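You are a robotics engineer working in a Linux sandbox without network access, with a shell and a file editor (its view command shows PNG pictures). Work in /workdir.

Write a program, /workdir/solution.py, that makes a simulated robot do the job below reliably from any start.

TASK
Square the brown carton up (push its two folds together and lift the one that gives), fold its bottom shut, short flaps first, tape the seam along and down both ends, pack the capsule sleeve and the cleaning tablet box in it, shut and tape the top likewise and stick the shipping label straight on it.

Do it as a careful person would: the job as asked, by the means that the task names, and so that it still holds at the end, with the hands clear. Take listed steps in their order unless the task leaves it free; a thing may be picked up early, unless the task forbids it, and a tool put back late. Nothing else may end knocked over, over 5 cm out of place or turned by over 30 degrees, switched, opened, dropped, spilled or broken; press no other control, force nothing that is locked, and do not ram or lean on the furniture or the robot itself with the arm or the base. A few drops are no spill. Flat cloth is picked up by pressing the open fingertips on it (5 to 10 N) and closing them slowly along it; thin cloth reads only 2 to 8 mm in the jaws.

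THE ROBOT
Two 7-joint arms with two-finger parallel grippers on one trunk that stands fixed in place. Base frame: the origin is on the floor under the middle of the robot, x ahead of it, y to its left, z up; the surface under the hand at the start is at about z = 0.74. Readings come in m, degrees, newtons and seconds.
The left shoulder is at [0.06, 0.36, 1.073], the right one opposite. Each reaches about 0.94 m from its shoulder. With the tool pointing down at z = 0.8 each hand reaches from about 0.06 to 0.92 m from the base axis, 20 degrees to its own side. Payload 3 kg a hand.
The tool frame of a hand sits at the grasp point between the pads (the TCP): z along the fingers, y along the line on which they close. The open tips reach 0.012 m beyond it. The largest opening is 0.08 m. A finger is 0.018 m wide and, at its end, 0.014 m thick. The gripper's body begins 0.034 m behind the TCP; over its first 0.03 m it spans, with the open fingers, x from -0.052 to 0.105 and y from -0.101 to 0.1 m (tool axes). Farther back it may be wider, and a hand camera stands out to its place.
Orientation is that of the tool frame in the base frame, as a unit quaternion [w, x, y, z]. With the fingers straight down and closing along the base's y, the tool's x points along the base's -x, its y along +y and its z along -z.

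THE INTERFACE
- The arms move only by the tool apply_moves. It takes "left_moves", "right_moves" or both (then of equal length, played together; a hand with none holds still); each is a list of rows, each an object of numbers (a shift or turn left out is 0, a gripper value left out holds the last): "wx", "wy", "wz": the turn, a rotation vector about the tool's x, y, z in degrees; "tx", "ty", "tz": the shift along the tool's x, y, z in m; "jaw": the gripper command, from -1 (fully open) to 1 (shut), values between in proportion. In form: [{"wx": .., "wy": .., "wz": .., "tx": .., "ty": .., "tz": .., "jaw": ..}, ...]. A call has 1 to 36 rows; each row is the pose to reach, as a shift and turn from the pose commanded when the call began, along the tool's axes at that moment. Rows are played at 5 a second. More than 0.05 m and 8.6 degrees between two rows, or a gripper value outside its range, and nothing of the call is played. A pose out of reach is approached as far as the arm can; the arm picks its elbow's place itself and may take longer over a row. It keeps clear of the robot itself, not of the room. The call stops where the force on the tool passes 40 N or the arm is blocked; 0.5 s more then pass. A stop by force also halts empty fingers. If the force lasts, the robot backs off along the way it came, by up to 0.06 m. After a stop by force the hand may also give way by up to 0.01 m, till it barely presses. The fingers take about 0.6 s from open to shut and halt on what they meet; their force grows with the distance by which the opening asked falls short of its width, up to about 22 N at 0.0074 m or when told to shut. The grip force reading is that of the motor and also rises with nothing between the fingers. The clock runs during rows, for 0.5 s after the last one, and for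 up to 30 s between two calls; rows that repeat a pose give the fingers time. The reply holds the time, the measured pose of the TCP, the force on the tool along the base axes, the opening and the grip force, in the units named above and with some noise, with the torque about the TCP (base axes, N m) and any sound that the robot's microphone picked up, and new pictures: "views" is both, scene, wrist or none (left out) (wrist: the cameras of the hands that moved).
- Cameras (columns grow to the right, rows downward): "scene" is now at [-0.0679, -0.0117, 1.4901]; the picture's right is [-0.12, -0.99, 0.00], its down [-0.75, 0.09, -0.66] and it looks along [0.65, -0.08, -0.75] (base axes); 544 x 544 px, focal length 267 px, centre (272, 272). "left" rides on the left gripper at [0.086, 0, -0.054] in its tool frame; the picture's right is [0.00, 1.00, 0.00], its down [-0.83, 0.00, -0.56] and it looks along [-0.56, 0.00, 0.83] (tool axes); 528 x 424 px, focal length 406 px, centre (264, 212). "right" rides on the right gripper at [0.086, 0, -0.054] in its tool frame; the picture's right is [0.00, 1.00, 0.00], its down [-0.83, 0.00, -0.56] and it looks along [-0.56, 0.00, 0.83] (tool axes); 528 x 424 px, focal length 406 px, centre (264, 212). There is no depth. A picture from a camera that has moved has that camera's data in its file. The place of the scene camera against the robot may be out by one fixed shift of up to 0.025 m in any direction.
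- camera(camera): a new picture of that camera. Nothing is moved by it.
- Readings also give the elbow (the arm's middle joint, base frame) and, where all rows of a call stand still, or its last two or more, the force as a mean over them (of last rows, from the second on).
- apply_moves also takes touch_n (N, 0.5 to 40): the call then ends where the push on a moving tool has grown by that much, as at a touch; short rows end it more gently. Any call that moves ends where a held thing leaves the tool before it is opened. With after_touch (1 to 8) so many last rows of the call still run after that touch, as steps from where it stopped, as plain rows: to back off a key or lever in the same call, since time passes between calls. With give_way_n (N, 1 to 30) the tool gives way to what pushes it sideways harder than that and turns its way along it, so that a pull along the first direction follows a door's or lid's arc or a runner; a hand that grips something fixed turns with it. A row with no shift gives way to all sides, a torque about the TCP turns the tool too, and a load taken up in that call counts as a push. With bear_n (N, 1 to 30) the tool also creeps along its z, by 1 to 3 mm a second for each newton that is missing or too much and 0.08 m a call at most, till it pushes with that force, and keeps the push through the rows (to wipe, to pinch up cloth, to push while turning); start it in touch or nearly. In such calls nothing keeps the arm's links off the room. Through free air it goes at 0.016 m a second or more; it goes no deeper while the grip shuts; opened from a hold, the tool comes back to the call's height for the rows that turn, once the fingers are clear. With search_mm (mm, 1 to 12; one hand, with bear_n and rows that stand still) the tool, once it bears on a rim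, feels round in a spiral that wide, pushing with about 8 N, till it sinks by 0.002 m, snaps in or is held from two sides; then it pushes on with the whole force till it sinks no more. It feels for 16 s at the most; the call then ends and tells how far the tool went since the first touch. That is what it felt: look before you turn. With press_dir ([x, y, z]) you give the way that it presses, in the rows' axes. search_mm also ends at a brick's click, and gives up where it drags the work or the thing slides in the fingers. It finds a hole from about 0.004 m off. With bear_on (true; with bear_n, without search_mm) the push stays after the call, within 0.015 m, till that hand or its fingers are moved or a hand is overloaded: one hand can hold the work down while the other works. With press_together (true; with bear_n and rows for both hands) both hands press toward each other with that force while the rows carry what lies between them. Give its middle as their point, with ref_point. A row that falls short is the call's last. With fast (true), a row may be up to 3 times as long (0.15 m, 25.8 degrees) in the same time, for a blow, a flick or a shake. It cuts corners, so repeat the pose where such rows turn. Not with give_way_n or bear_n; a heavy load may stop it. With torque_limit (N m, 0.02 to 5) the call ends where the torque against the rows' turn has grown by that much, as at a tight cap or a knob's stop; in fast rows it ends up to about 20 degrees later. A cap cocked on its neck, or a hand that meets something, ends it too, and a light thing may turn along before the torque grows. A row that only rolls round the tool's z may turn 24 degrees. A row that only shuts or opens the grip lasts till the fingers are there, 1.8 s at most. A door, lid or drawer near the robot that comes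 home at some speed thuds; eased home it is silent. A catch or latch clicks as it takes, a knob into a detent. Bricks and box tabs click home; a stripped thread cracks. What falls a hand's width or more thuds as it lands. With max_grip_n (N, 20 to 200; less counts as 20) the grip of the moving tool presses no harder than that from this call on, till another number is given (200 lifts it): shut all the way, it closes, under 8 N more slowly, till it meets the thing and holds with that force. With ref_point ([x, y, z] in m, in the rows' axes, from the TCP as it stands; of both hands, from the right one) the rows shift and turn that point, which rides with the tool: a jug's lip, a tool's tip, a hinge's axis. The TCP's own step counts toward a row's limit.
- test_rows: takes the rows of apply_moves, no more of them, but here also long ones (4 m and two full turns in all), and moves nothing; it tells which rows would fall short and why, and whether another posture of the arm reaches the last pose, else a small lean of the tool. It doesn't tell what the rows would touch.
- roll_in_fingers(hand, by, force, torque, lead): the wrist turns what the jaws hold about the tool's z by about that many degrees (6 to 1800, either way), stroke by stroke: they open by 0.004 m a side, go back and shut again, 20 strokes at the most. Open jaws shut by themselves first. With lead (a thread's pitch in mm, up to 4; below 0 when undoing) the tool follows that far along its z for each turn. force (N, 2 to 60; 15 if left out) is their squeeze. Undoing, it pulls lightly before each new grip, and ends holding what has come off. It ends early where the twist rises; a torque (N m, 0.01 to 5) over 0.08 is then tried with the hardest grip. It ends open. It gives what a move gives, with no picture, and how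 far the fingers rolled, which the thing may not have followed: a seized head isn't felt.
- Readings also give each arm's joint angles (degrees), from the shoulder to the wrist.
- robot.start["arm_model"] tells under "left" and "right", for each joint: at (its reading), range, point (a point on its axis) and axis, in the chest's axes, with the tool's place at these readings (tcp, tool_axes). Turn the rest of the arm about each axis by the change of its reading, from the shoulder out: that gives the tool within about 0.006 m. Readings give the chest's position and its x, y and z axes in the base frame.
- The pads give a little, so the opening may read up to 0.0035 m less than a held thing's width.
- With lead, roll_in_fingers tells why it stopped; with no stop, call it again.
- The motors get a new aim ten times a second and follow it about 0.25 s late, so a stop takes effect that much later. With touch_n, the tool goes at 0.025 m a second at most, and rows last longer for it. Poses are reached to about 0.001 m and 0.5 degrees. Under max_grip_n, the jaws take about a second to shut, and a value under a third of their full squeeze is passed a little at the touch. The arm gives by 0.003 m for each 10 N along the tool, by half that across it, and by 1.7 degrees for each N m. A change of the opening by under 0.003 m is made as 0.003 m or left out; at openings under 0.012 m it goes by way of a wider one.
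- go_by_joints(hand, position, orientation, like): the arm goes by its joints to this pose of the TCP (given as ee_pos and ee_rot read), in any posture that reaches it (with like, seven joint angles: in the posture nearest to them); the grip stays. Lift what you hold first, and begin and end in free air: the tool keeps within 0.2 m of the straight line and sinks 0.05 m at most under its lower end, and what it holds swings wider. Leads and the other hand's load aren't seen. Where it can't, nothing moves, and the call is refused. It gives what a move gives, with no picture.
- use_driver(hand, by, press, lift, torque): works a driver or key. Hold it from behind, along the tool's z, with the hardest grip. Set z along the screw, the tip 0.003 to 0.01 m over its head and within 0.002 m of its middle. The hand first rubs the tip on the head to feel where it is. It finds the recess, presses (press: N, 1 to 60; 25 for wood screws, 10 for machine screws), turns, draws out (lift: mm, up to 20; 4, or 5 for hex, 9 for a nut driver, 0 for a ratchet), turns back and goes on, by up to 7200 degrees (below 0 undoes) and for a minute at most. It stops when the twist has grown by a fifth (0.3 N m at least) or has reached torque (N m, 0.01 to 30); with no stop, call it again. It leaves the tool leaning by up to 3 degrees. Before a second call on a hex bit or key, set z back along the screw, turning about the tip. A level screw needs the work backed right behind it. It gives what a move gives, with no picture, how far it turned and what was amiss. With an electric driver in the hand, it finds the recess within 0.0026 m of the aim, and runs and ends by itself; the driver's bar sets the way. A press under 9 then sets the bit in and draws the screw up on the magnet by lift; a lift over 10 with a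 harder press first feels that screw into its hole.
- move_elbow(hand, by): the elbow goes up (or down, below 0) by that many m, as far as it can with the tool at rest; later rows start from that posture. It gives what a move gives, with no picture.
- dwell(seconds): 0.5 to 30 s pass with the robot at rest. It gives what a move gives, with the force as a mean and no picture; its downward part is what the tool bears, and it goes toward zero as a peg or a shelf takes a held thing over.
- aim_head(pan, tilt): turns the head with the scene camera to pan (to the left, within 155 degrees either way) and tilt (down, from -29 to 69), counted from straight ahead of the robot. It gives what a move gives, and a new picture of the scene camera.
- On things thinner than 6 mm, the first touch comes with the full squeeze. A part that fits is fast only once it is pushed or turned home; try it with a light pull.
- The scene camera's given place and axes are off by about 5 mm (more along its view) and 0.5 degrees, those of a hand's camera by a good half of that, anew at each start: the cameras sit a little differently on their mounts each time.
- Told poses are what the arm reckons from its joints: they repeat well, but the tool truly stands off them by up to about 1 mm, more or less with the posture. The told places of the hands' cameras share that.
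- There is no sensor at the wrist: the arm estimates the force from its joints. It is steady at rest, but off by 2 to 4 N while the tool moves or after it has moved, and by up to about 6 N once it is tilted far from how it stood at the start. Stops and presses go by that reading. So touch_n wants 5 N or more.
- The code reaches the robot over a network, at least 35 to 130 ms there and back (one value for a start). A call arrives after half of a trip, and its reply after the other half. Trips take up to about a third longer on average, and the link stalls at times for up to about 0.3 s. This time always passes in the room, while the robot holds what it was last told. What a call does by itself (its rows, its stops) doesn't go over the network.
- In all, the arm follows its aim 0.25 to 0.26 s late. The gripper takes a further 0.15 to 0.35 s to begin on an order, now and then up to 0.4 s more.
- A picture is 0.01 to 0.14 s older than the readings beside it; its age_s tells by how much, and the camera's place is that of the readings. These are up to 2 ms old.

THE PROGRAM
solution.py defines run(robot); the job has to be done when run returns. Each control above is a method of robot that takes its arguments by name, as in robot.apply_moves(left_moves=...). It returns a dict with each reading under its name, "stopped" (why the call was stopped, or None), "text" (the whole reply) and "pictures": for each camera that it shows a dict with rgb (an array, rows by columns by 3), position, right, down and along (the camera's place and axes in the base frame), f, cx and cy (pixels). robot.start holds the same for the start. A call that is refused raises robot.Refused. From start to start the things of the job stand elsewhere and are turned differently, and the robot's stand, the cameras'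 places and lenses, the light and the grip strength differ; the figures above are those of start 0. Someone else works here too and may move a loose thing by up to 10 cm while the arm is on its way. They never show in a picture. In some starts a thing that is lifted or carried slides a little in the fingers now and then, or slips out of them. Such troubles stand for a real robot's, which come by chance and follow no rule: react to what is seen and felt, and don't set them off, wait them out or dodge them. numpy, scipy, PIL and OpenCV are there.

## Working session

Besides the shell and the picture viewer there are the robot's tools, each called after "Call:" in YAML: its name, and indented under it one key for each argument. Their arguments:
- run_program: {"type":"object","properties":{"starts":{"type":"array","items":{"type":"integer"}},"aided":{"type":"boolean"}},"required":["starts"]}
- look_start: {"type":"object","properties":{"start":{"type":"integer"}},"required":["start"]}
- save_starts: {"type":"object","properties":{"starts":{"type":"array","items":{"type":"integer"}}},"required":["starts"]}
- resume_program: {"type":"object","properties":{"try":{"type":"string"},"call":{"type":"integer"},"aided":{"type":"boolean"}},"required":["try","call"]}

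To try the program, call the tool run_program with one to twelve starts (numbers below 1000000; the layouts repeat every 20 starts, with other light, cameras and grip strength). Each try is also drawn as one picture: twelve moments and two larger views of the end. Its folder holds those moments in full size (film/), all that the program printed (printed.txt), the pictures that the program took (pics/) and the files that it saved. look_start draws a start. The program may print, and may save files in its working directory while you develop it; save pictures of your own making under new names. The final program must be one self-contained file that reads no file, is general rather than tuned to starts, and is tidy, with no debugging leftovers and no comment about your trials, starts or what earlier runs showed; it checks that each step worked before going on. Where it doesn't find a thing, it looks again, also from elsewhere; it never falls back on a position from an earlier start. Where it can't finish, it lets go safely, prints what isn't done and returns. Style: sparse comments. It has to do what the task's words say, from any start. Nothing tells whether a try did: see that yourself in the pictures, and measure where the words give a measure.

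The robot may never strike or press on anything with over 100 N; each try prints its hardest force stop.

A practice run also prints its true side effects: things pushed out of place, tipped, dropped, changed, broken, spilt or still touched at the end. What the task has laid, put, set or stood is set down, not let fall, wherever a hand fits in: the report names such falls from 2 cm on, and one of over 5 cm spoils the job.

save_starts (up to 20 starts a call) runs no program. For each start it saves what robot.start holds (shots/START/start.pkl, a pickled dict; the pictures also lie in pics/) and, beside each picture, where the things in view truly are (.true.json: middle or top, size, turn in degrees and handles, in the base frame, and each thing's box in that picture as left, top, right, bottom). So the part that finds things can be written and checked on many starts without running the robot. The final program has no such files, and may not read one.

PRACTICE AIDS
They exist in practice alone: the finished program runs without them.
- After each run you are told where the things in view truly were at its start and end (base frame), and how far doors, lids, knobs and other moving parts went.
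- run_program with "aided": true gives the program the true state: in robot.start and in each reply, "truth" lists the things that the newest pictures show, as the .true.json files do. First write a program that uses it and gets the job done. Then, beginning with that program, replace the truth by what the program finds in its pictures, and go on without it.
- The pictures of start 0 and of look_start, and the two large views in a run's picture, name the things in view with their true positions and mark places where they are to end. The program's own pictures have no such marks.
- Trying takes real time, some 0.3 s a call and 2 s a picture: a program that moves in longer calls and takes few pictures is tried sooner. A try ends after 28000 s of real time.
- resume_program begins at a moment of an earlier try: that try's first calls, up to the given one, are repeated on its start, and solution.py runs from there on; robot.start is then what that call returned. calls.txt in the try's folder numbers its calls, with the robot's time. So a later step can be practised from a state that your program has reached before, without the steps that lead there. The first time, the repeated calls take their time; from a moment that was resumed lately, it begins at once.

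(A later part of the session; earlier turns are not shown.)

View /tmp/t.png

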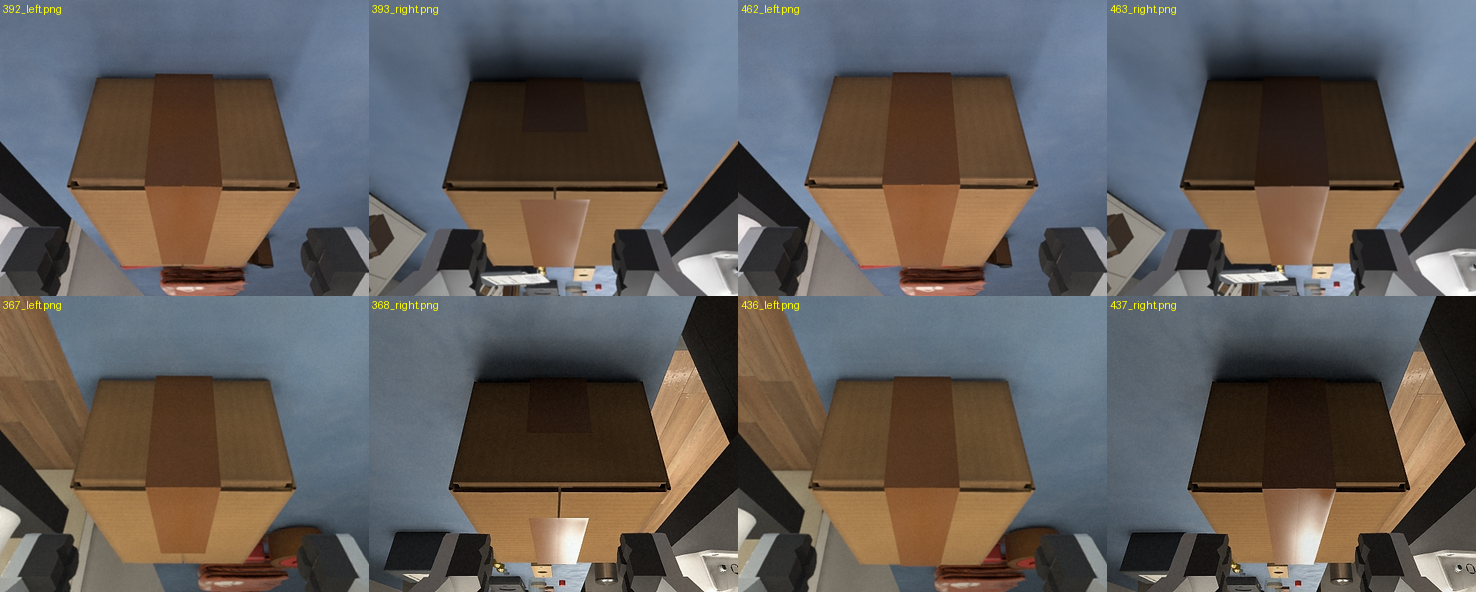

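Call:
run_program:
  starts: [14000,14001,14002,14003,14004,14005,14006,14007,14008,14009]

```text
start 14000: the program ran to its end; ended at 1089 s after 427 calls; force stops 0; side effects: cleaning tablet box was let fall 3 cm into its place; picture: runs/189_start14000/film.png
truly, at the start (base frame, m): capsule sleeve middle [0.685, -0.079, 0.76], turned 74.0 degrees; brown carton inside top [0.386, -0.099, 0.813], turned -95.0 degrees; cleaning tablet box middle [0.661, -0.279, 0.757], turned -146.0 degrees; shipping label middle [0.53, 0.156, 0.815], turned -104.0 degrees; label feeder middle [0.555, 0.15, 0.777], turned -104.0 degrees; long dark post middle [0.615, 0.355, 0.832], turned -90.0 degrees; brown carton back top flap middle [0.504, -0.25, 0.751], turned to 0.0 degrees (shut 90.0, open 0.0); long dark post middle [0.615, 0.405, 0.832], turned -90.0 degrees; brown carton back wall middle [0.418, -0.242, 0.751], turned to 178.0 degrees (shut 90.0, open 0.0); red tape gun middle [0.566, -0.469, 0.769], turned -1.0 degrees; brass thumb nut middle [0.535, 0.36, 0.75], turned -90.0 degrees; brown carton left top flap middle [0.515, -0.08, 0.748], turned to 0.0 degrees (shut 90.0, open 0.0); brown carton front top flap middle [0.516, -0.11, 0.742], turned to 0.0 degrees (shut 90.0, open 0.0); short pale post middle [0.615, 0.455, 0.818], turned -90.0 degrees; brown carton back bottom flap middle [0.332, -0.235, 0.751], turned to 0.0 degrees (shut 90.0, open 0.0); brown carton left wall middle [0.433, -0.073, 0.748], turned to 2.0 degrees (shut 90.0, open 0.0)
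truly, at the end (base frame, m): brown carton middle [0.508, -0.16, 0.792], turned -90.0 degrees; shipping label middle [0.466, -0.156, 0.845], turned 0.0 degrees; brown carton right top flap middle [0.436, -0.226, 0.839], turned to 90.0 degrees (shut 90.0, open 0.0); long dark post middle [0.615, 0.355, 0.832], turned -90.0 degrees; long dark post middle [0.615, 0.405, 0.832], turned -90.0 degrees; pale shelf middle [0.42, 0.47, 0.745], turned -90.0 degrees; brown carton right wall middle [0.436, -0.261, 0.792], turned to 89.8 degrees (shut 90.0, open 0.0); brass thumb nut middle [0.535, 0.36, 0.75], turned -90.0 degrees; brass thumb nut middle [0.535, 0.415, 0.75], turned -90.0 degrees; short pale post middle [0.615, 0.455, 0.818], turned -90.0 degrees; red tape gun middle [0.565, -0.47, 0.769], turned -1.0 degrees; steel collar middle [0.535, 0.475, 0.744], turned -90.0 degrees; brown carton back top flap middle [0.4, -0.16, 0.843], turned to 90.3 degrees (shut 90.0, open 0.0); short pale post middle [0.615, 0.505, 0.818], turned -90.0 degrees; folded orange t-shirt middle [0.521, -0.685, 0.791], turned -90.0 degrees; brown carton front top flap middle [0.472, -0.16, 0.843], turned to 90.3 degrees (shut 90.0, open 0.0)
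truly, parts that move: brown carton back top flap turns from 90 (shut) to 0 (open) degrees: 0 at the start, -111.5 to 90.3 on the way, 90.3 at the end; brown carton back wall turns from 90 (shut) to 0 (open) degrees: 178 at the start, 47.7 to 178 on the way, 90.2 at the end; brown carton left top flap turns from 90 (shut) to 0 (open) degrees: 0 at the start, 0 to 135.7 on the way, 90 at the end; brown carton front top flap turns from 90 (shut) to 0 (open) degrees: 0 at the start, -111 to 90.3 on the way, 90.3 at the end; brown carton back bottom flap turns from 90 (shut) to 0 (open) degrees: 0 at the start, 0 to 90.3 on the way, 90 at the end; brown carton left wall turns from 90 (shut) to 0 (open) degrees: 2 at the start, 2 to 132.3 on the way, 89.8 at the end; brown carton front bottom flap turns from 90 (shut) to 0 (open) degrees: 0 at the start, 0 to 90.4 on the way, 90 at the end; brown carton left bottom flap turns from 90 (shut) to 0 (open) degrees: 0 at the start, 0 to 147.8 on the way, 89.7 at the end
Trouble in the step 'tape the top': the arm was stopped: stopped in row 19 (right hand): the held thing left the tool; the commanded pose is now the measured one
The job is done.

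start 14001: the program ran to its end; ended at 972 s after 386 calls; force stops 0; side effects: none; picture: runs/189_start14001/film.png
truly, at the start (base frame, m): capsule sleeve middle [0.601, 0.11, 0.76], turned -64.0 degrees; brown carton inside top [0.351, 0.055, 0.813], turned -68.0 degrees; cleaning tablet box middle [0.61, -0.183, 0.757], turned -57.0 degrees; shipping label middle [0.474, 0.31, 0.815], turned -96.0 degrees; label feeder middle [0.5, 0.307, 0.777], turned -96.0 degrees; long dark post middle [0.565, 0.455, 0.832], turned -90.0 degrees; leaflet middle [0.801, -0.138, 0.873], turned -97.0 degrees; long dark post middle [0.565, 0.505, 0.832], turned -90.0 degrees; brown carton left top flap middle [0.457, 0.131, 0.748], turned to 0.0 degrees (shut 90.0, open 0.0); brass thumb nut middle [0.485, 0.46, 0.75], turned -90.0 degrees; brown carton front top flap middle [0.472, 0.105, 0.742], turned to 0.0 degrees (shut 90.0, open 0.0); brown carton back top flap middle [0.525, -0.025, 0.751], turned to 0.0 degrees (shut 90.0, open 0.0); short pale post middle [0.565, 0.555, 0.818], turned -90.0 degrees; brown carton back wall middle [0.445, -0.058, 0.751], turned to 178.0 degrees (shut 90.0, open 0.0); brown carton left wall middle [0.381, 0.1, 0.748], turned to 2.0 degrees (shut 90.0, open 0.0); brass thumb nut middle [0.485, 0.515, 0.75], turned -90.0 degrees
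truly, at the end (base frame, m): brown carton middle [0.495, -0.043, 0.792], turned -91.0 degrees; shipping label middle [0.448, -0.037, 0.845], turned -1.0 degrees; long dark post middle [0.565, 0.455, 0.832], turned -90.0 degrees; folded orange t-shirt middle [0.472, -0.585, 0.791], turned -90.0 degrees; label feeder middle [0.499, 0.307, 0.777], turned -96.0 degrees; red tape gun middle [0.423, -0.337, 0.769], turned 3.0 degrees; long dark post middle [0.565, 0.505, 0.832], turned -90.0 degrees; folded orange t-shirt middle [0.472, -0.59, 0.771], turned -89.0 degrees; brass thumb nut middle [0.485, 0.46, 0.75], turned -90.0 degrees; folded orange t-shirt middle [0.471, -0.583, 0.75], turned -91.0 degrees; brass thumb nut middle [0.485, 0.515, 0.75], turned -90.0 degrees; short pale post middle [0.565, 0.555, 0.818], turned -90.0 degrees; pale shelf middle [0.37, 0.57, 0.745], turned -90.0 degrees; post rack middle [0.565, 0.53, 0.758], turned -90.0 degrees; short pale post middle [0.565, 0.605, 0.818], turned -90.0 degrees; brown carton left top flap middle [0.424, 0.025, 0.839], turned to 89.7 degrees (shut 90.0, open 0.0)
truly, parts that move: brown carton left top flap turns from 90 (shut) to 0 (open) degrees: 0 at the start, 0 to 134.9 on the way, 89.7 at the end; brown carton front top flap turns from 90 (shut) to 0 (open) degrees: 0 at the start, -111.2 to 90 on the way, 90 at the end; brown carton back top flap turns from 90 (shut) to 0 (open) degrees: 0 at the start, -111.4 to 90 on the way, 90 at the end; brown carton back wall turns from 90 (shut) to 0 (open) degrees: 178 at the start, 48.5 to 178 on the way, 90.2 at the end; brown carton left wall turns from 90 (shut) to 0 (open) degrees: 2 at the start, 2 to 131.5 on the way, 89.8 at the end; brown carton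 left bottom flap turns from 90 (shut) to 0 (open) degrees: 0 at the start, 0 to 148.8 on the way, 89.7 at the end; brown carton right bottom flap turns from 90 (shut) to 0 (open) degrees: -0 at the start, -0 to 152.5 on the way, 89.7 at the end; brown carton back bottom flap turns from 90 (shut) to 0 (open) degrees: 0 at the start, -1.5 to 90.4 on the way, 90 at the end
The job is done.

start 14002: the program ran to its end; ended at 1009 s after 395 calls; force stops 0; side effects: cleaning tablet box was let fall 2 cm into its place; picture: runs/189_start14002/film.png
truly, at the start (base frame, m): brown carton middle [0.399, -0.198, 0.742], turned -83.0 degrees; capsule sleeve middle [0.585, -0.047, 0.76], turned -64.0 degrees; brown carton inside top [0.355, -0.203, 0.813], turned -83.0 degrees; cleaning tablet box middle [0.607, -0.299, 0.757], turned 63.0 degrees; shipping label middle [0.427, 0.176, 0.815], turned -120.0 degrees; label feeder middle [0.449, 0.163, 0.777], turned -120.0 degrees; red tape gun middle [0.455, -0.5, 0.769], turned -1.0 degrees; brown carton back wall middle [0.416, -0.336, 0.751], turned to 178.0 degrees (shut 90.0, open 0.0); brown carton back top flap middle [0.501, -0.326, 0.751], turned to 0.0 degrees (shut 90.0, open 0.0); brown carton back bottom flap middle [0.33, -0.347, 0.751], turned to 0.0 degrees (shut 90.0, open 0.0); long dark post middle [0.565, 0.305, 0.832], turned -90.0 degrees; brown carton left top flap middle [0.477, -0.158, 0.748], turned to 0.0 degrees (shut 90.0, open 0.0); long dark post middle [0.565, 0.355, 0.832], turned -90.0 degrees; brass thumb nut middle [0.485, 0.31, 0.75], turned -90.0 degrees; brown carton left wall middle [0.395, -0.168, 0.748], turned to 2.0 degrees (shut 90.0, open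 0.0); brown carton front top flap middle [0.485, -0.187, 0.742], turned to 0.0 degrees (shut 90.0, open 0.0)
truly, at the end (base frame, m): brown carton middle [0.531, -0.149, 0.792], turned -86.0 degrees; shipping label middle [0.485, -0.148, 0.845], turned 4.0 degrees; long dark post middle [0.565, 0.355, 0.832], turned -90.0 degrees; long dark post middle [0.565, 0.305, 0.832], turned -90.0 degrees; red tape gun middle [0.457, -0.5, 0.769], turned 0.0 degrees; short pale post middle [0.565, 0.405, 0.818], turned -90.0 degrees; pale shelf middle [0.37, 0.42, 0.745], turned -90.0 degrees; short pale post middle [0.565, 0.455, 0.818], turned -90.0 degrees; brass thumb nut middle [0.485, 0.365, 0.75], turned -90.0 degrees; brass thumb nut middle [0.485, 0.31, 0.75], turned -90.0 degrees; brown carton right top flap middle [0.464, -0.22, 0.839], turned to 90.0 degrees (shut 90.0, open 0.0); brown carton right wall middle [0.466, -0.256, 0.792], turned to 89.9 degrees (shut 90.0, open 0.0); label feeder middle [0.449, 0.163, 0.777], turned -120.0 degrees; post rack middle [0.565, 0.38, 0.758], turned -90.0 degrees; small carafe middle [0.395, 0.565, 0.774], turned -90.0 degrees; brown carton back top flap middle [0.423, -0.157, 0.843], turned to 90.3 degrees (shut 90.0, open 0.0)
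truly, parts that move: brown carton back wall turns from 90 (shut) to 0 (open) degrees: 178 at the start, 47.5 to 178 on the way, 90.1 at the end; brown carton back top flap turns from 90 (shut) to 0 (open) degrees: 0 at the start, -110.5 to 90.3 on the way, 90.3 at the end; brown carton back bottom flap turns from 90 (shut) to 0 (open) degrees: 0 at the start, 0 to 90.4 on the way, 90 at the end; brown carton left top flap turns from 90 (shut) to 0 (open) degrees: 0 at the start, 0 to 135.4 on the way, 90 at the end; brown carton left wall turns from 90 (shut) to 0 (open) degrees: 2 at the start, 2 to 132.5 on the way, 89.9 at the end; brown carton front top flap turns from 90 (shut) to 0 (open) degrees: 0 at the start, -111.6 to 90.3 on the way, 90.3 at the end; brown carton right top flap turns from 90 (shut) to 0 (open) degrees: -0 at the start, -0.8 to 90 on the way, 90 at the end; brown carton left bottom flap turns from 90 (shut) to 0 (open) degrees: 0 at the start, 0 to 149.1 on the way, 89.7 at the end
The job is done.

start 14003: the program ran to its end; ended at 975 s after 392 calls; force stops 0; side effects: none; picture: runs/189_start14003/film.png
truly, at the start (base frame, m): capsule sleeve middle [0.656, 0.066, 0.76], turned 103.0 degrees; brown carton inside top [0.43, 0.095, 0.813], turned -117.0 degrees; cleaning tablet box middle [0.574, -0.223, 0.757], turned -79.0 degrees; shipping label middle [0.632, 0.252, 0.815], turned -71.0 degrees; long dark post middle [0.615, 0.455, 0.832], turned -90.0 degrees; label feeder middle [0.657, 0.261, 0.777], turned -71.0 degrees; long dark post middle [0.615, 0.505, 0.832], turned -90.0 degrees; brass thumb nut middle [0.535, 0.46, 0.75], turned -90.0 degrees; short pale post middle [0.615, 0.555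, 0.818], turned -90.0 degrees; post rack middle [0.615, 0.53, 0.758], turned -90.0 degrees; brass thumb nut middle [0.535, 0.515, 0.75], turned -90.0 degrees; leaflet middle [0.825, -0.147, 0.873], turned -86.0 degrees; short pale post middle [0.615, 0.605, 0.818], turned -90.0 degrees; brown carton back top flap middle [0.484, -0.089, 0.751], turned to 0.0 degrees (shut 90.0, open 0.0); brown carton left wall middle [0.483, 0.102, 0.748], turned to 2.0 degrees (shut 90.0, open 0.0); brown carton left top flap middle [0.557, 0.065, 0.748], turned to 0.0 degrees (shut 90.0, open 0.0)
truly, at the end (base frame, m): brown carton middle [0.495, -0.07, 0.792], turned -93.0 degrees; shipping label middle [0.451, -0.066, 0.845], turned -3.0 degrees; folded orange t-shirt middle [0.521, -0.585, 0.791], turned -90.0 degrees; long dark post middle [0.615, 0.455, 0.832], turned -90.0 degrees; folded orange t-shirt middle [0.522, -0.59, 0.771], turned -89.0 degrees; red tape gun middle [0.523, -0.381, 0.769], turned -4.0 degrees; long dark post middle [0.615, 0.505, 0.832], turned -90.0 degrees; brass thumb nut middle [0.535, 0.46, 0.75], turned -90.0 degrees; folded orange t-shirt middle [0.52, -0.583, 0.75], turned -91.0 degrees; brass thumb nut middle [0.535, 0.515, 0.75], turned -90.0 degrees; pale shelf middle [0.42, 0.57, 0.745], turned -90.0 degrees; short pale post middle [0.615, 0.555, 0.818], turned -90.0 degrees; brown carton right top flap middle [0.419, -0.132, 0.839], turned to 90.0 degrees (shut 90.0, open 0.0); brown carton right wall middle [0.417, -0.167, 0.792], turned to 89.8 degrees (shut 90.0, open 0.0); label feeder middle [0.657, 0.261, 0.777], turned -71.0 degrees; post rack middle [0.615, 0.53, 0.758], turned -90.0 degrees
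truly, parts that move: brown carton back top flap turns from 90 (shut) to 0 (open) degrees: 0 at the start, -112.4 to 90.3 on the way, 90.2 at the end; brown carton left wall turns from 90 (shut) to 0 (open) degrees: 2 at the start, 2 to 131.5 on the way, 89.8 at the end; brown carton left top flap turns from 90 (shut) to 0 (open) degrees: 0 at the start, 0 to 135.6 on the way, 90 at the end; brown carton left bottom flap turns from 90 (shut) to 0 (open) degrees: 0 at the start, 0 to 154.7 on the way, 89.7 at the end; brown carton front bottom flap turns from 90 (shut) to 0 (open) degrees: 0 at the start, -0.2 to 90.3 on the way, 90 at the end; brown carton back bottom flap turns from 90 (shut) to 0 (open) degrees: 0 at the start, -0.5 to 90.4 on the way, 90 at the end; brown carton right top flap turns from 90 (shut) to 0 (open) degrees: -0 at the start, -0 to 90 on the way, 90 at the end; brown carton right wall turns from 90 (shut) to 0 (open) degrees: 2 at the start, 2 to 89.9 on the way, 89.8 at the end
The job is done.

start 14004: the program ran to its end; ended at 1343 s after 546 calls; force stops 0; side effects: tee pile was pushed out of place; capsule sleeve was let fall 2 cm into its place; cleaning tablet box was let fall 2 cm into its place; picture: runs/189_start14004/film.png
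truly, at the start (base frame, m): capsule sleeve middle [0.433, 0.242, 0.76], turned 18.0 degrees; brown carton inside top [0.365, -0.022, 0.813], turned -75.0 degrees; cleaning tablet box middle [0.658, -0.224, 0.757], turned -37.0 degrees; shipping label middle [0.601, 0.171, 0.815], turned -115.0 degrees; red tape gun middle [0.567, -0.374, 0.769], turned -3.0 degrees; long dark post middle [0.615, 0.455, 0.832], turned -90.0 degrees; brown carton right top flap middle [0.532, -0.153, 0.744], turned to -0.0 degrees (shut 90.0, open 0.0); brown carton back top flap middle [0.528, -0.122, 0.751], turned to 0.0 degrees (shut 90.0, open 0.0); label feeder middle [0.624, 0.16, 0.777], turned -115.0 degrees; long dark post middle [0.615, 0.505, 0.832], turned -90.0 degrees; brown carton back wall middle [0.445, -0.145, 0.751], turned to 178.0 degrees (shut 90.0, open 0.0); brass thumb nut middle [0.535, 0.46, 0.75], turned -90.0 degrees; brown carton back bottom flap middle [0.361, -0.168, 0.751], turned to 0.0 degrees (shut 90.0, open 0.0); brass thumb nut middle [0.535, 0.515, 0.75], turned -90.0 degrees; short pale post middle [0.615, 0.555, 0.818], turned -90.0 degrees; brown carton left top flap middle [0.48, 0.041, 0.748], turned to 0.0 degrees (shut 90.0, open 0.0)
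truly, at the end (base frame, m): brown carton middle [0.486, -0.086, 0.792], turned -81.0 degrees; shipping label middle [0.442, -0.097, 0.845], turned 9.0 degrees; long dark post middle [0.615, 0.455, 0.832], turned -90.0 degrees; folded orange t-shirt middle [0.515, -0.614, 0.773], turned -92.0 degrees; long dark post middle [0.615, 0.505, 0.832], turned -90.0 degrees; brass thumb nut middle [0.535, 0.46, 0.75], turned -90.0 degrees; folded orange t-shirt middle [0.521, -0.586, 0.75], turned -92.0 degrees; red tape gun middle [0.568, -0.376, 0.769], turned -2.0 degrees; brown carton right top flap middle [0.425, -0.163, 0.839], turned to 90.0 degrees (shut 90.0, open 0.0); brown carton right wall middle [0.43, -0.198, 0.792], turned to 89.8 degrees (shut 90.0, open 0.0); brass thumb nut middle [0.535, 0.515, 0.75], turned -90.0 degrees; pale shelf middle [0.42, 0.57, 0.745], turned -90.0 degrees; short pale post middle [0.615, 0.555, 0.818], turned -90.0 degrees; brown carton back top flap middle [0.379, -0.103, 0.843], turned to 90.3 degrees (shut 90.0, open 0.0); post rack middle [0.615, 0.53, 0.758], turned -90.0 degrees; short pale post middle [0.615, 0.605, 0.818], turned -90.0 degrees
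truly, parts that move: brown carton right top flap turns from 90 (shut) to 0 (open) degrees: -0 at the start, -1.1 to 135.9 on the way, 90 at the end; brown carton back top flap turns from 90 (shut) to 0 (open) degrees: 0 at the start, -111.4 to 90.3 on the way, 90.3 at the end; brown carton back wall turns from 90 (shut) to 0 (open) degrees: 178 at the start, 47.5 to 178 on the way, 90.2 at the end; brown carton back bottom flap turns from 90 (shut) to 0 (open) degrees: 0 at the start, 0 to 90.4 on the way, 90 at the end; brown carton left top flap turns from 90 (shut) to 0 (open) degrees: 0 at the start, 0 to 135.9 on the way, 90 at the end; brown carton left wall turns from 90 (shut) to 0 (open) degrees: 2 at the start, 2 to 132.5 on the way, 89.8 at the end; brown carton left bottom flap turns from 90 (shut) to 0 (open) degrees: 0 at the start, 0 to 150.3 on the way, 89.7 at the end; brown carton right bottom flap turns from 90 (shut) to 0 (open) degrees: -0 at the start, -0 to 151.3 on the way, 89.7 at the end
Trouble in the step 'tape the bottom': the arm was stopped: stopped in row 5 (right hand): the held thing left the tool; the commanded pose is now the measured one
Trouble in the step 'tape the top': the arm was stopped: stopped in row 9 (right hand): the held thing left the tool; the commanded pose is now the measured one
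The job is done.

start 14005: the program ran to its end; ended at 1429 s after 563 calls; force stops 0; side effects: cleaning tablet box was let fall 3 cm into its place; picture: runs/189_start14005/film.png
truly, at the start (base frame, m): capsule sleeve middle [0.49, 0.011, 0.76], turned -178.0 degrees; brown carton inside top [0.38, -0.151, 0.813], turned -84.0 degrees; cleaning tablet box middle [0.643, -0.125, 0.757], turned -69.0 degrees; shipping label middle [0.685, 0.177, 0.815], turned -102.0 degrees; long dark post middle [0.615, 0.355, 0.832], turned -90.0 degrees; label feeder middle [0.711, 0.171, 0.777], turned -102.0 degrees; long dark post middle [0.615, 0.405, 0.832], turned -90.0 degrees; brown carton back wall middle [0.438, -0.286, 0.751], turned to 178.0 degrees (shut 90.0, open 0.0); brown carton back bottom flap middle [0.352, -0.294, 0.751], turned to 0.0 degrees (shut 90.0, open 0.0); brown carton back top flap middle [0.524, -0.277, 0.751], turned to 0.0 degrees (shut 90.0, open 0.0); brass thumb nut middle [0.535, 0.36, 0.75], turned -90.0 degrees; brown carton left wall middle [0.421, -0.116, 0.748], turned to 2.0 degrees (shut 90.0, open 0.0); brown carton front bottom flap middle [0.338, -0.155, 0.742], turned to 0.0 degrees (shut 90.0, open 0.0); red tape gun middle [0.494, -0.471, 0.769], turned 2.0 degrees; brown carton front top flap middle [0.51, -0.138, 0.742], turned to 0.0 degrees (shut 90.0, open 0.0); short pale post middle [0.615, 0.455, 0.818], turned -90.0 degrees
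truly, at the end (base frame, m): brown carton middle [0.502, -0.104, 0.792], turned -92.0 degrees; shipping label middle [0.457, -0.1, 0.845], turned -2.0 degrees; long dark post middle [0.615, 0.355, 0.832], turned -90.0 degrees; long dark post middle [0.615, 0.405, 0.832], turned -90.0 degrees; pale shelf middle [0.42, 0.47, 0.745], turned -90.0 degrees; brass thumb nut middle [0.535, 0.36, 0.75], turned -90.0 degrees; brass thumb nut middle [0.535, 0.415, 0.75], turned -90.0 degrees; short pale post middle [0.615, 0.455, 0.818], turned -90.0 degrees; red tape gun middle [0.283, -0.241, 0.769], turned -16.0 degrees; brown carton right top flap middle [0.428, -0.167, 0.839], turned to 90.0 degrees (shut 90.0, open 0.0); brown carton right wall middle [0.426, -0.203, 0.792], turned to 89.7 degrees (shut 90.0, open 0.0); short pale post middle [0.615, 0.505, 0.818], turned -90.0 degrees; folded orange t-shirt middle [0.522, -0.685, 0.791], turned -90.0 degrees; post rack middle [0.615, 0.43, 0.758], turned -90.0 degrees; folded orange t-shirt middle [0.522, -0.69, 0.771], turned -89.0 degrees; small carafe middle [0.445, 0.615, 0.774], turned -90.0 degrees
truly, parts that move: brown carton back wall turns from 90 (shut) to 0 (open) degrees: 178 at the start, 47.7 to 178 on the way, 90.3 at the end; brown carton back bottom flap turns from 90 (shut) to 0 (open) degrees: 0 at the start, 0 to 90.4 on the way, 90 at the end; brown carton back top flap turns from 90 (shut) to 0 (open) degrees: 0 at the start, -111.8 to 90.3 on the way, 90.3 at the end; brown carton left wall turns from 90 (shut) to 0 (open) degrees: 2 at the start, 2 to 132.3 on the way, 89.7 at the end; brown carton front bottom flap turns from 90 (shut) to 0 (open) degrees: 0 at the start, 0 to 90.4 on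 the way, 90 at the end; brown carton front top flap turns from 90 (shut) to 0 (open) degrees: 0 at the start, -111.5 to 90.3 on the way, 90.3 at the end; brown carton left bottom flap turns from 90 (shut) to 0 (open) degrees: 0 at the start, 0 to 151.6 on the way, 89.7 at the end; brown carton left top flap turns from 90 (shut) to 0 (open) degrees: 0 at the start, 0 to 134.5 on the way, 90 at the end
Trouble in the step 'tape the top': the arm was stopped: stopped in row 6 (right hand): the held thing left the tool; the commanded pose is now the measured one
Trouble in the step 'tape the top': the tape gun wasn't found
Trouble in the step 'tape the top': the tape gun wasn't found
Not done: put the tape gun back

start 14006: the program ran to its end; ended at 1012 s after 401 calls; force stops 1, the hardest at 40 N; side effects: cleaning tablet box was let fall 3 cm into its place; picture: runs/189_start14006/film.png
truly, at the start (base frame, m): capsule sleeve middle [0.608, -0.056, 0.76], turned 70.0 degrees; brown carton inside top [0.355, -0.084, 0.813], turned -105.0 degrees; cleaning tablet box middle [0.575, -0.263, 0.757], turned -141.0 degrees; shipping label middle [0.416, 0.271, 0.815], turned -129.0 degrees; long dark post middle [0.565, 0.405, 0.832], turned -90.0 degrees; label feeder middle [0.437, 0.255, 0.777], turned -129.0 degrees; leaflet middle [0.81, -0.038, 0.873], turned -94.0 degrees; red tape gun middle [0.584, -0.427, 0.769], turned 0.0 degrees; brown carton back top flap middle [0.444, -0.254, 0.751], turned to 0.0 degrees (shut 90.0, open 0.0); long dark post middle [0.565, 0.455, 0.832], turned -90.0 degrees; brown carton back wall middle [0.361, -0.231, 0.751], turned to 178.0 degrees (shut 90.0, open 0.0); brown carton left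 top flap middle [0.485, -0.089, 0.748], turned to 0.0 degrees (shut 90.0, open 0.0); brown carton front top flap middle [0.481, -0.119, 0.742], turned to 0.0 degrees (shut 90.0, open 0.0); brass thumb nut middle [0.485, 0.41, 0.75], turned -90.0 degrees; brown carton left wall middle [0.406, -0.067, 0.748], turned to 2.0 degrees (shut 90.0, open 0.0); short pale post middle [0.565, 0.505, 0.818], turned -90.0 degrees
truly, at the end (base frame, m): brown carton middle [0.509, -0.121, 0.792], turned -90.0 degrees; shipping label middle [0.468, -0.127, 0.845], turned -179.0 degrees; long dark post middle [0.565, 0.405, 0.832], turned -90.0 degrees; label feeder middle [0.437, 0.255, 0.777], turned -129.0 degrees; long dark post middle [0.565, 0.455, 0.832], turned -90.0 degrees; brass thumb nut middle [0.485, 0.41, 0.75], turned -90.0 degrees; folded orange t-shirt middle [0.472, -0.635, 0.791], turned -90.0 degrees; short pale post middle [0.565, 0.505, 0.818], turned -90.0 degrees; brass thumb nut middle [0.485, 0.465, 0.75], turned -90.0 degrees; folded orange t-shirt middle [0.472, -0.64, 0.771], turned -89.0 degrees; pale shelf middle [0.37, 0.52, 0.745], turned -90.0 degrees; brown carton right top flap middle [0.438, -0.188, 0.839], turned to 90.0 degrees (shut 90.0, open 0.0); brown carton right wall middle [0.438, -0.223, 0.792], turned to 89.9 degrees (shut 90.0, open 0.0); folded orange t-shirt middle [0.471, -0.633, 0.75], turned -91.0 degrees; short pale post middle [0.565, 0.555, 0.818], turned -90.0 degrees; red tape gun middle [0.585, -0.427, 0.769], turned 0.0 degrees
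truly, parts that move: brown carton back top flap turns from 90 (shut) to 0 (open) degrees: 0 at the start, -110.4 to 90.3 on the way, 90.3 at the end; brown carton back wall turns from 90 (shut) to 0 (open) degrees: 178 at the start, 47.9 to 178 on the way, 90.1 at the end; brown carton left top flap turns from 90 (shut) to 0 (open) degrees: 0 at the start, 0 to 135.6 on the way, 90 at the end; brown carton front top flap turns from 90 (shut) to 0 (open) degrees: 0 at the start, -110.8 to 90.3 on the way, 90.3 at the end; brown carton left wall turns from 90 (shut) to 0 (open) degrees: 2 at the start, 2 to 132.1 on the way, 89.9 at the end; brown carton back bottom flap turns from 90 (shut) to 0 (open) degrees: 0 at the start, 0 to 90.4 on the way, 90 at the end; brown carton right wall turns from 90 (shut) to 0 (open) degrees: 2 at the start, 2 to 89.9 on the way, 89.9 at the end; brown carton left bottom flap turns from 90 (shut) to 0 (open) degrees: 0 at the start, 0 to 148.7 on the way, 89.7 at the end
Trouble in the step 'stick the label on': the right arm fell short
The job is done.

start 14007: the program ran to its end; ended at 1063 s after 424 calls; force stops 0; side effects: cleaning tablet box was let fall 3 cm into its place; picture: runs/189_start14007/film.png
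truly, at the start (base frame, m): capsule sleeve middle [0.584, 0.012, 0.76], turned -70.0 degrees; brown carton inside top [0.341, -0.098, 0.813], turned -79.0 degrees; cleaning tablet box middle [0.628, -0.201, 0.757], turned -69.0 degrees; shipping label middle [0.424, 0.202, 0.815], turned -102.0 degrees; brown carton back top flap middle [0.497, -0.21, 0.751], turned to 0.0 degrees (shut 90.0, open 0.0); red tape gun middle [0.443, -0.42, 0.769], turned 5.0 degrees; brown carton back wall middle [0.412, -0.227, 0.751], turned to 178.0 degrees (shut 90.0, open 0.0); leaflet middle [0.806, -0.017, 0.873], turned -97.0 degrees; long dark post middle [0.565, 0.405, 0.832], turned -90.0 degrees; label feeder middle [0.449, 0.197, 0.777], turned -102.0 degrees; brown carton back bottom flap middle [0.327, -0.243, 0.751], turned to 0.0 degrees (shut 90.0, open 0.0); brown carton left top flap middle [0.46, -0.044, 0.748], turned to 0.0 degrees (shut 90.0, open 0.0); long dark post middle [0.565, 0.455, 0.832], turned -90.0 degrees; brown carton left wall middle [0.379, -0.06, 0.748], turned to 2.0 degrees (shut 90.0, open 0.0); folded orange t-shirt middle [0.472, -0.635, 0.791], turned -90.0 degrees; folded orange t-shirt middle [0.472, -0.64, 0.771], turned -89.0 degrees
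truly, at the end (base frame, m): brown carton middle [0.491, -0.138, 0.792], turned -99.0 degrees; shipping label middle [0.45, -0.127, 0.845], turned -8.0 degrees; long dark post middle [0.565, 0.405, 0.832], turned -90.0 degrees; red tape gun middle [0.443, -0.418, 0.769], turned 5.0 degrees; long dark post middle [0.565, 0.455, 0.832], turned -90.0 degrees; folded orange t-shirt middle [0.472, -0.635, 0.791], turned -90.0 degrees; label feeder middle [0.449, 0.197, 0.777], turned -102.0 degrees; short pale post middle [0.565, 0.505, 0.818], turned -90.0 degrees; brown carton right top flap middle [0.41, -0.193, 0.839], turned to 90.0 degrees (shut 90.0, open 0.0); folded orange t-shirt middle [0.472, -0.64, 0.771], turned -89.0 degrees; pale shelf middle [0.37, 0.52, 0.745], turned -90.0 degrees; brown carton right wall middle [0.404, -0.228, 0.792], turned to 89.8 degrees (shut 90.0, open 0.0); folded orange t-shirt middle [0.471, -0.633, 0.75], turned -91.0 degrees; short pale post middle [0.565, 0.555, 0.818], turned -90.0 degrees; post rack middle [0.565, 0.48, 0.758], turned -90.0 degrees; brown carton front top flap middle [0.455, -0.133, 0.843], turned to 90.3 degrees (shut 90.0, open 0.0)
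truly, parts that move: brown carton back top flap turns from 90 (shut) to 0 (open) degrees: 0 at the start, -111.9 to 90.4 on the way, 90.3 at the end; brown carton back wall turns from 90 (shut) to 0 (open) degrees: 178 at the start, 47.4 to 178 on the way, 90.2 at the end; brown carton back bottom flap turns from 90 (shut) to 0 (open) degrees: 0 at the start, 0 to 90.4 on the way, 90 at the end; brown carton left top flap turns from 90 (shut) to 0 (open) degrees: 0 at the start, 0 to 135.9 on the way, 90 at the end; brown carton left wall turns from 90 (shut) to 0 (open) degrees: 2 at the start, 2 to 132.6 on the way, 89.8 at the end; brown carton front bottom flap turns from 90 (shut) to 0 (open) degrees: 0 at the start, 0 to 90.4 on the way, 90 at the end; brown carton right bottom flap turns from 90 (shut) to 0 (open) degrees: -0 at the start, -0 to 149.5 on the way, 89.7 at the end; brown carton right wall turns from 90 (shut) to 0 (open) degrees: 2 at the start, 2 to 89.9 on the way, 89.8 at the end
Trouble in the step 'tape the top': the left arm fell short
The job is done.

start 14008: the program ran to its end; ended at 1041 s after 408 calls; force stops 0; side effects: capsule sleeve was let fall 2 cm into its place; cleaning tablet box was let fall 3 cm into its place; picture: runs/189_start14008/film.png
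truly, at the start (base frame, m): brown carton middle [0.406, 0.029, 0.742], turned -99.0 degrees; capsule sleeve middle [0.59, 0.075, 0.76], turned 122.0 degrees; brown carton inside top [0.362, 0.036, 0.813], turned -99.0 degrees; cleaning tablet box middle [0.684, -0.082, 0.757], turned 78.0 degrees; shipping label middle [0.585, 0.302, 0.815], turned -95.0 degrees; label feeder middle [0.611, 0.3, 0.777], turned -95.0 degrees; red tape gun middle [0.546, -0.328, 0.769], turned 4.0 degrees; brown carton left top flap middle [0.492, 0.046, 0.748], turned to 0.0 degrees (shut 90.0, open 0.0); brown carton left wall middle [0.411, 0.059, 0.748], turned to 2.0 degrees (shut 90.0, open 0.0); brown carton back top flap middle [0.47, -0.122, 0.751], turned to 0.0 degrees (shut 90.0, open 0.0); long dark post middle [0.615, 0.505, 0.832], turned -90.0 degrees; brown carton front top flap middle [0.491, 0.016, 0.742], turned to 0.0 degrees (shut 90.0, open 0.0); brown carton left bottom flap middle [0.329, 0.071, 0.748], turned to 0.0 degrees (shut 90.0, open 0.0); brass thumb nut middle [0.535, 0.51, 0.75], turned -90.0 degrees; long dark post middle [0.615, 0.555, 0.832], turned -90.0 degrees; brown carton front bottom flap middle [0.321, 0.042, 0.742], turned to 0.0 degrees (shut 90.0, open 0.0)
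truly, at the end (base frame, m): brown carton middle [0.491, -0.048, 0.792], turned -92.0 degrees; shipping label middle [0.45, -0.045, 0.845], turned -1.0 degrees; folded orange t-shirt middle [0.522, -0.535, 0.791], turned -90.0 degrees; folded orange t-shirt middle [0.522, -0.54, 0.771], turned -89.0 degrees; folded orange t-shirt middle [0.521, -0.533, 0.75], turned -91.0 degrees; long dark post middle [0.615, 0.505, 0.832], turned -90.0 degrees; label feeder middle [0.611, 0.3, 0.777], turned -95.0 degrees; red tape gun middle [0.549, -0.326, 0.769], turned 4.0 degrees; brass thumb nut middle [0.535, 0.51, 0.75], turned -90.0 degrees; long dark post middle [0.615, 0.555, 0.832], turned -90.0 degrees; brass thumb nut middle [0.535, 0.565, 0.75], turned -90.0 degrees; brown carton left wall middle [0.423, 0.056, 0.792], turned to 89.8 degrees (shut 90.0, open 0.0); brown carton left top flap middle [0.422, 0.02, 0.839], turned to 90.0 degrees (shut 90.0, open 0.0); pale shelf middle [0.42, 0.62, 0.745], turned -90.0 degrees; brown carton right wall middle [0.415, -0.148, 0.792], turned to 89.8 degrees (shut 90.0, open 0.0); brown carton right top flap middle [0.417, -0.112, 0.839], turned to 90.0 degrees (shut 90.0, open 0.0)
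truly, parts that move: brown carton left top flap turns from 90 (shut) to 0 (open) degrees: 0 at the start, 0 to 135.7 on the way, 90 at the end; brown carton left wall turns from 90 (shut) to 0 (open) degrees: 2 at the start, 2 to 132.3 on the way, 89.8 at the end; brown carton back top flap turns from 90 (shut) to 0 (open) degrees: 0 at the start, -112.5 to 90.3 on the way, 90.3 at the end; brown carton front top flap turns from 90 (shut) to 0 (open) degrees: 0 at the start, -111.4 to 90.3 on the way, 90.3 at the end; brown carton left bottom flap turns from 90 (shut) to 0 (open) degrees: 0 at the start, 0 to 148.3 on the way, 89.7 at the end; brown carton front bottom flap turns from 90 (shut) to 0 (open) degrees: 0 at the start, 0 to 90.4 on the way, 90 at the end; brown carton back wall turns from 90 (shut) to 0 (open) degrees: 178 at the start, 47.7 to 178 on the way, 90.2 at the end; brown carton right top flap turns from 90 (shut) to 0 (open) degrees: -0 at the start, -0.1 to 135.7 on the way, 90 at the end
The job is done.

start 14009: the program ran to its end; ended at 1090 s after 435 calls; force stops 0; side effects: capsule sleeve was let fall 2 cm into its place; picture: runs/189_start14009/film.png
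truly, at the start (base frame, m): capsule sleeve middle [0.553, -0.036, 0.76], turned -96.0 degrees; brown carton inside top [0.35, -0.05, 0.813], turned -90.0 degrees; cleaning tablet box middle [0.594, -0.161, 0.757], turned -174.0 degrees; shipping label middle [0.545, 0.21, 0.815], turned -90.0 degrees; long dark post middle [0.565, 0.405, 0.832], turned -90.0 degrees; label feeder middle [0.571, 0.21, 0.777], turned -90.0 degrees; long dark post middle [0.565, 0.455, 0.832], turned -90.0 degrees; brown carton back top flap middle [0.481, -0.19, 0.751], turned to 0.0 degrees (shut 90.0, open 0.0); brown carton back wall middle [0.395, -0.19, 0.751], turned to 178.0 degrees (shut 90.0, open 0.0); short pale post middle [0.565, 0.505, 0.818], turned -90.0 degrees; brown carton front top flap middle [0.481, -0.05, 0.742], turned to 0.0 degrees (shut 90.0, open 0.0); brass thumb nut middle [0.485, 0.41, 0.75], turned -90.0 degrees; brown carton left top flap middle [0.477, -0.02, 0.748], turned to 0.0 degrees (shut 90.0, open 0.0); brown carton back bottom flap middle [0.309, -0.19, 0.751], turned to 0.0 degrees (shut 90.0, open 0.0); post rack middle [0.565, 0.48, 0.758], turned -90.0 degrees; brown carton left wall middle [0.395, -0.02, 0.748], turned to 2.0 degrees (shut 90.0, open 0.0)
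truly, at the end (base frame, m): brown carton middle [0.495, -0.126, 0.792], turned -89.0 degrees; shipping label middle [0.452, -0.123, 0.845], turned 3.0 degrees; long dark post middle [0.565, 0.405, 0.832], turned -90.0 degrees; long dark post middle [0.565, 0.455, 0.832], turned -90.0 degrees; red tape gun middle [0.46, -0.425, 0.769], turned 10.0 degrees; brass thumb nut middle [0.485, 0.41, 0.75], turned -90.0 degrees; folded orange t-shirt middle [0.471, -0.636, 0.791], turned -90.0 degrees; short pale post middle [0.565, 0.505, 0.818], turned -90.0 degrees; brass thumb nut middle [0.485, 0.465, 0.75], turned -90.0 degrees; brown carton right top flap middle [0.425, -0.194, 0.839], turned to 90.0 degrees (shut 90.0, open 0.0); folded orange t-shirt middle [0.471, -0.641, 0.771], turned -89.0 degrees; pale shelf middle [0.37, 0.52, 0.745], turned -90.0 degrees; brown carton right wall middle [0.426, -0.23, 0.792], turned to 89.8 degrees (shut 90.0, open 0.0); folded orange t-shirt middle [0.47, -0.635, 0.75], turned -91.0 degrees; short pale post middle [0.565, 0.555, 0.818], turned -90.0 degrees; label feeder middle [0.571, 0.21, 0.777], turned -90.0 degrees
truly, parts that move: brown carton back top flap turns from 90 (shut) to 0 (open) degrees: 0 at the start, -111.3 to 90.4 on the way, 90.3 at the end; brown carton back wall turns from 90 (shut) to 0 (open) degrees: 178 at the start, 47.8 to 178 on the way, 90.2 at the end; brown carton front top flap turns from 90 (shut) to 0 (open) degrees: 0 at the start, -111.7 to 90.4 on the way, 90.3 at the end; brown carton left top flap turns from 90 (shut) to 0 (open) degrees: 0 at the start, 0 to 134.9 on the way, 90 at the end; brown carton back bottom flap turns from 90 (shut) to 0 (open) degrees: 0 at the start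, 0 to 90.4 on the way, 90 at the end; brown carton left wall turns from 90 (shut) to 0 (open) degrees: 2 at the start, 2 to 132.2 on the way, 89.8 at the end; brown carton right wall turns from 90 (shut) to 0 (open) degrees: 2 at the start, 2 to 89.9 on the way, 89.8 at the end; brown carton right bottom flap turns from 90 (shut) to 0 (open) degrees: -0 at the start, -0 to 150.9 on the way, 89.7 at the end
Trouble in the step 'make room': the arm was stopped: stopped in row 4 (right hand): the held thing left the tool; the commanded pose is now the measured one
The job is done.
```

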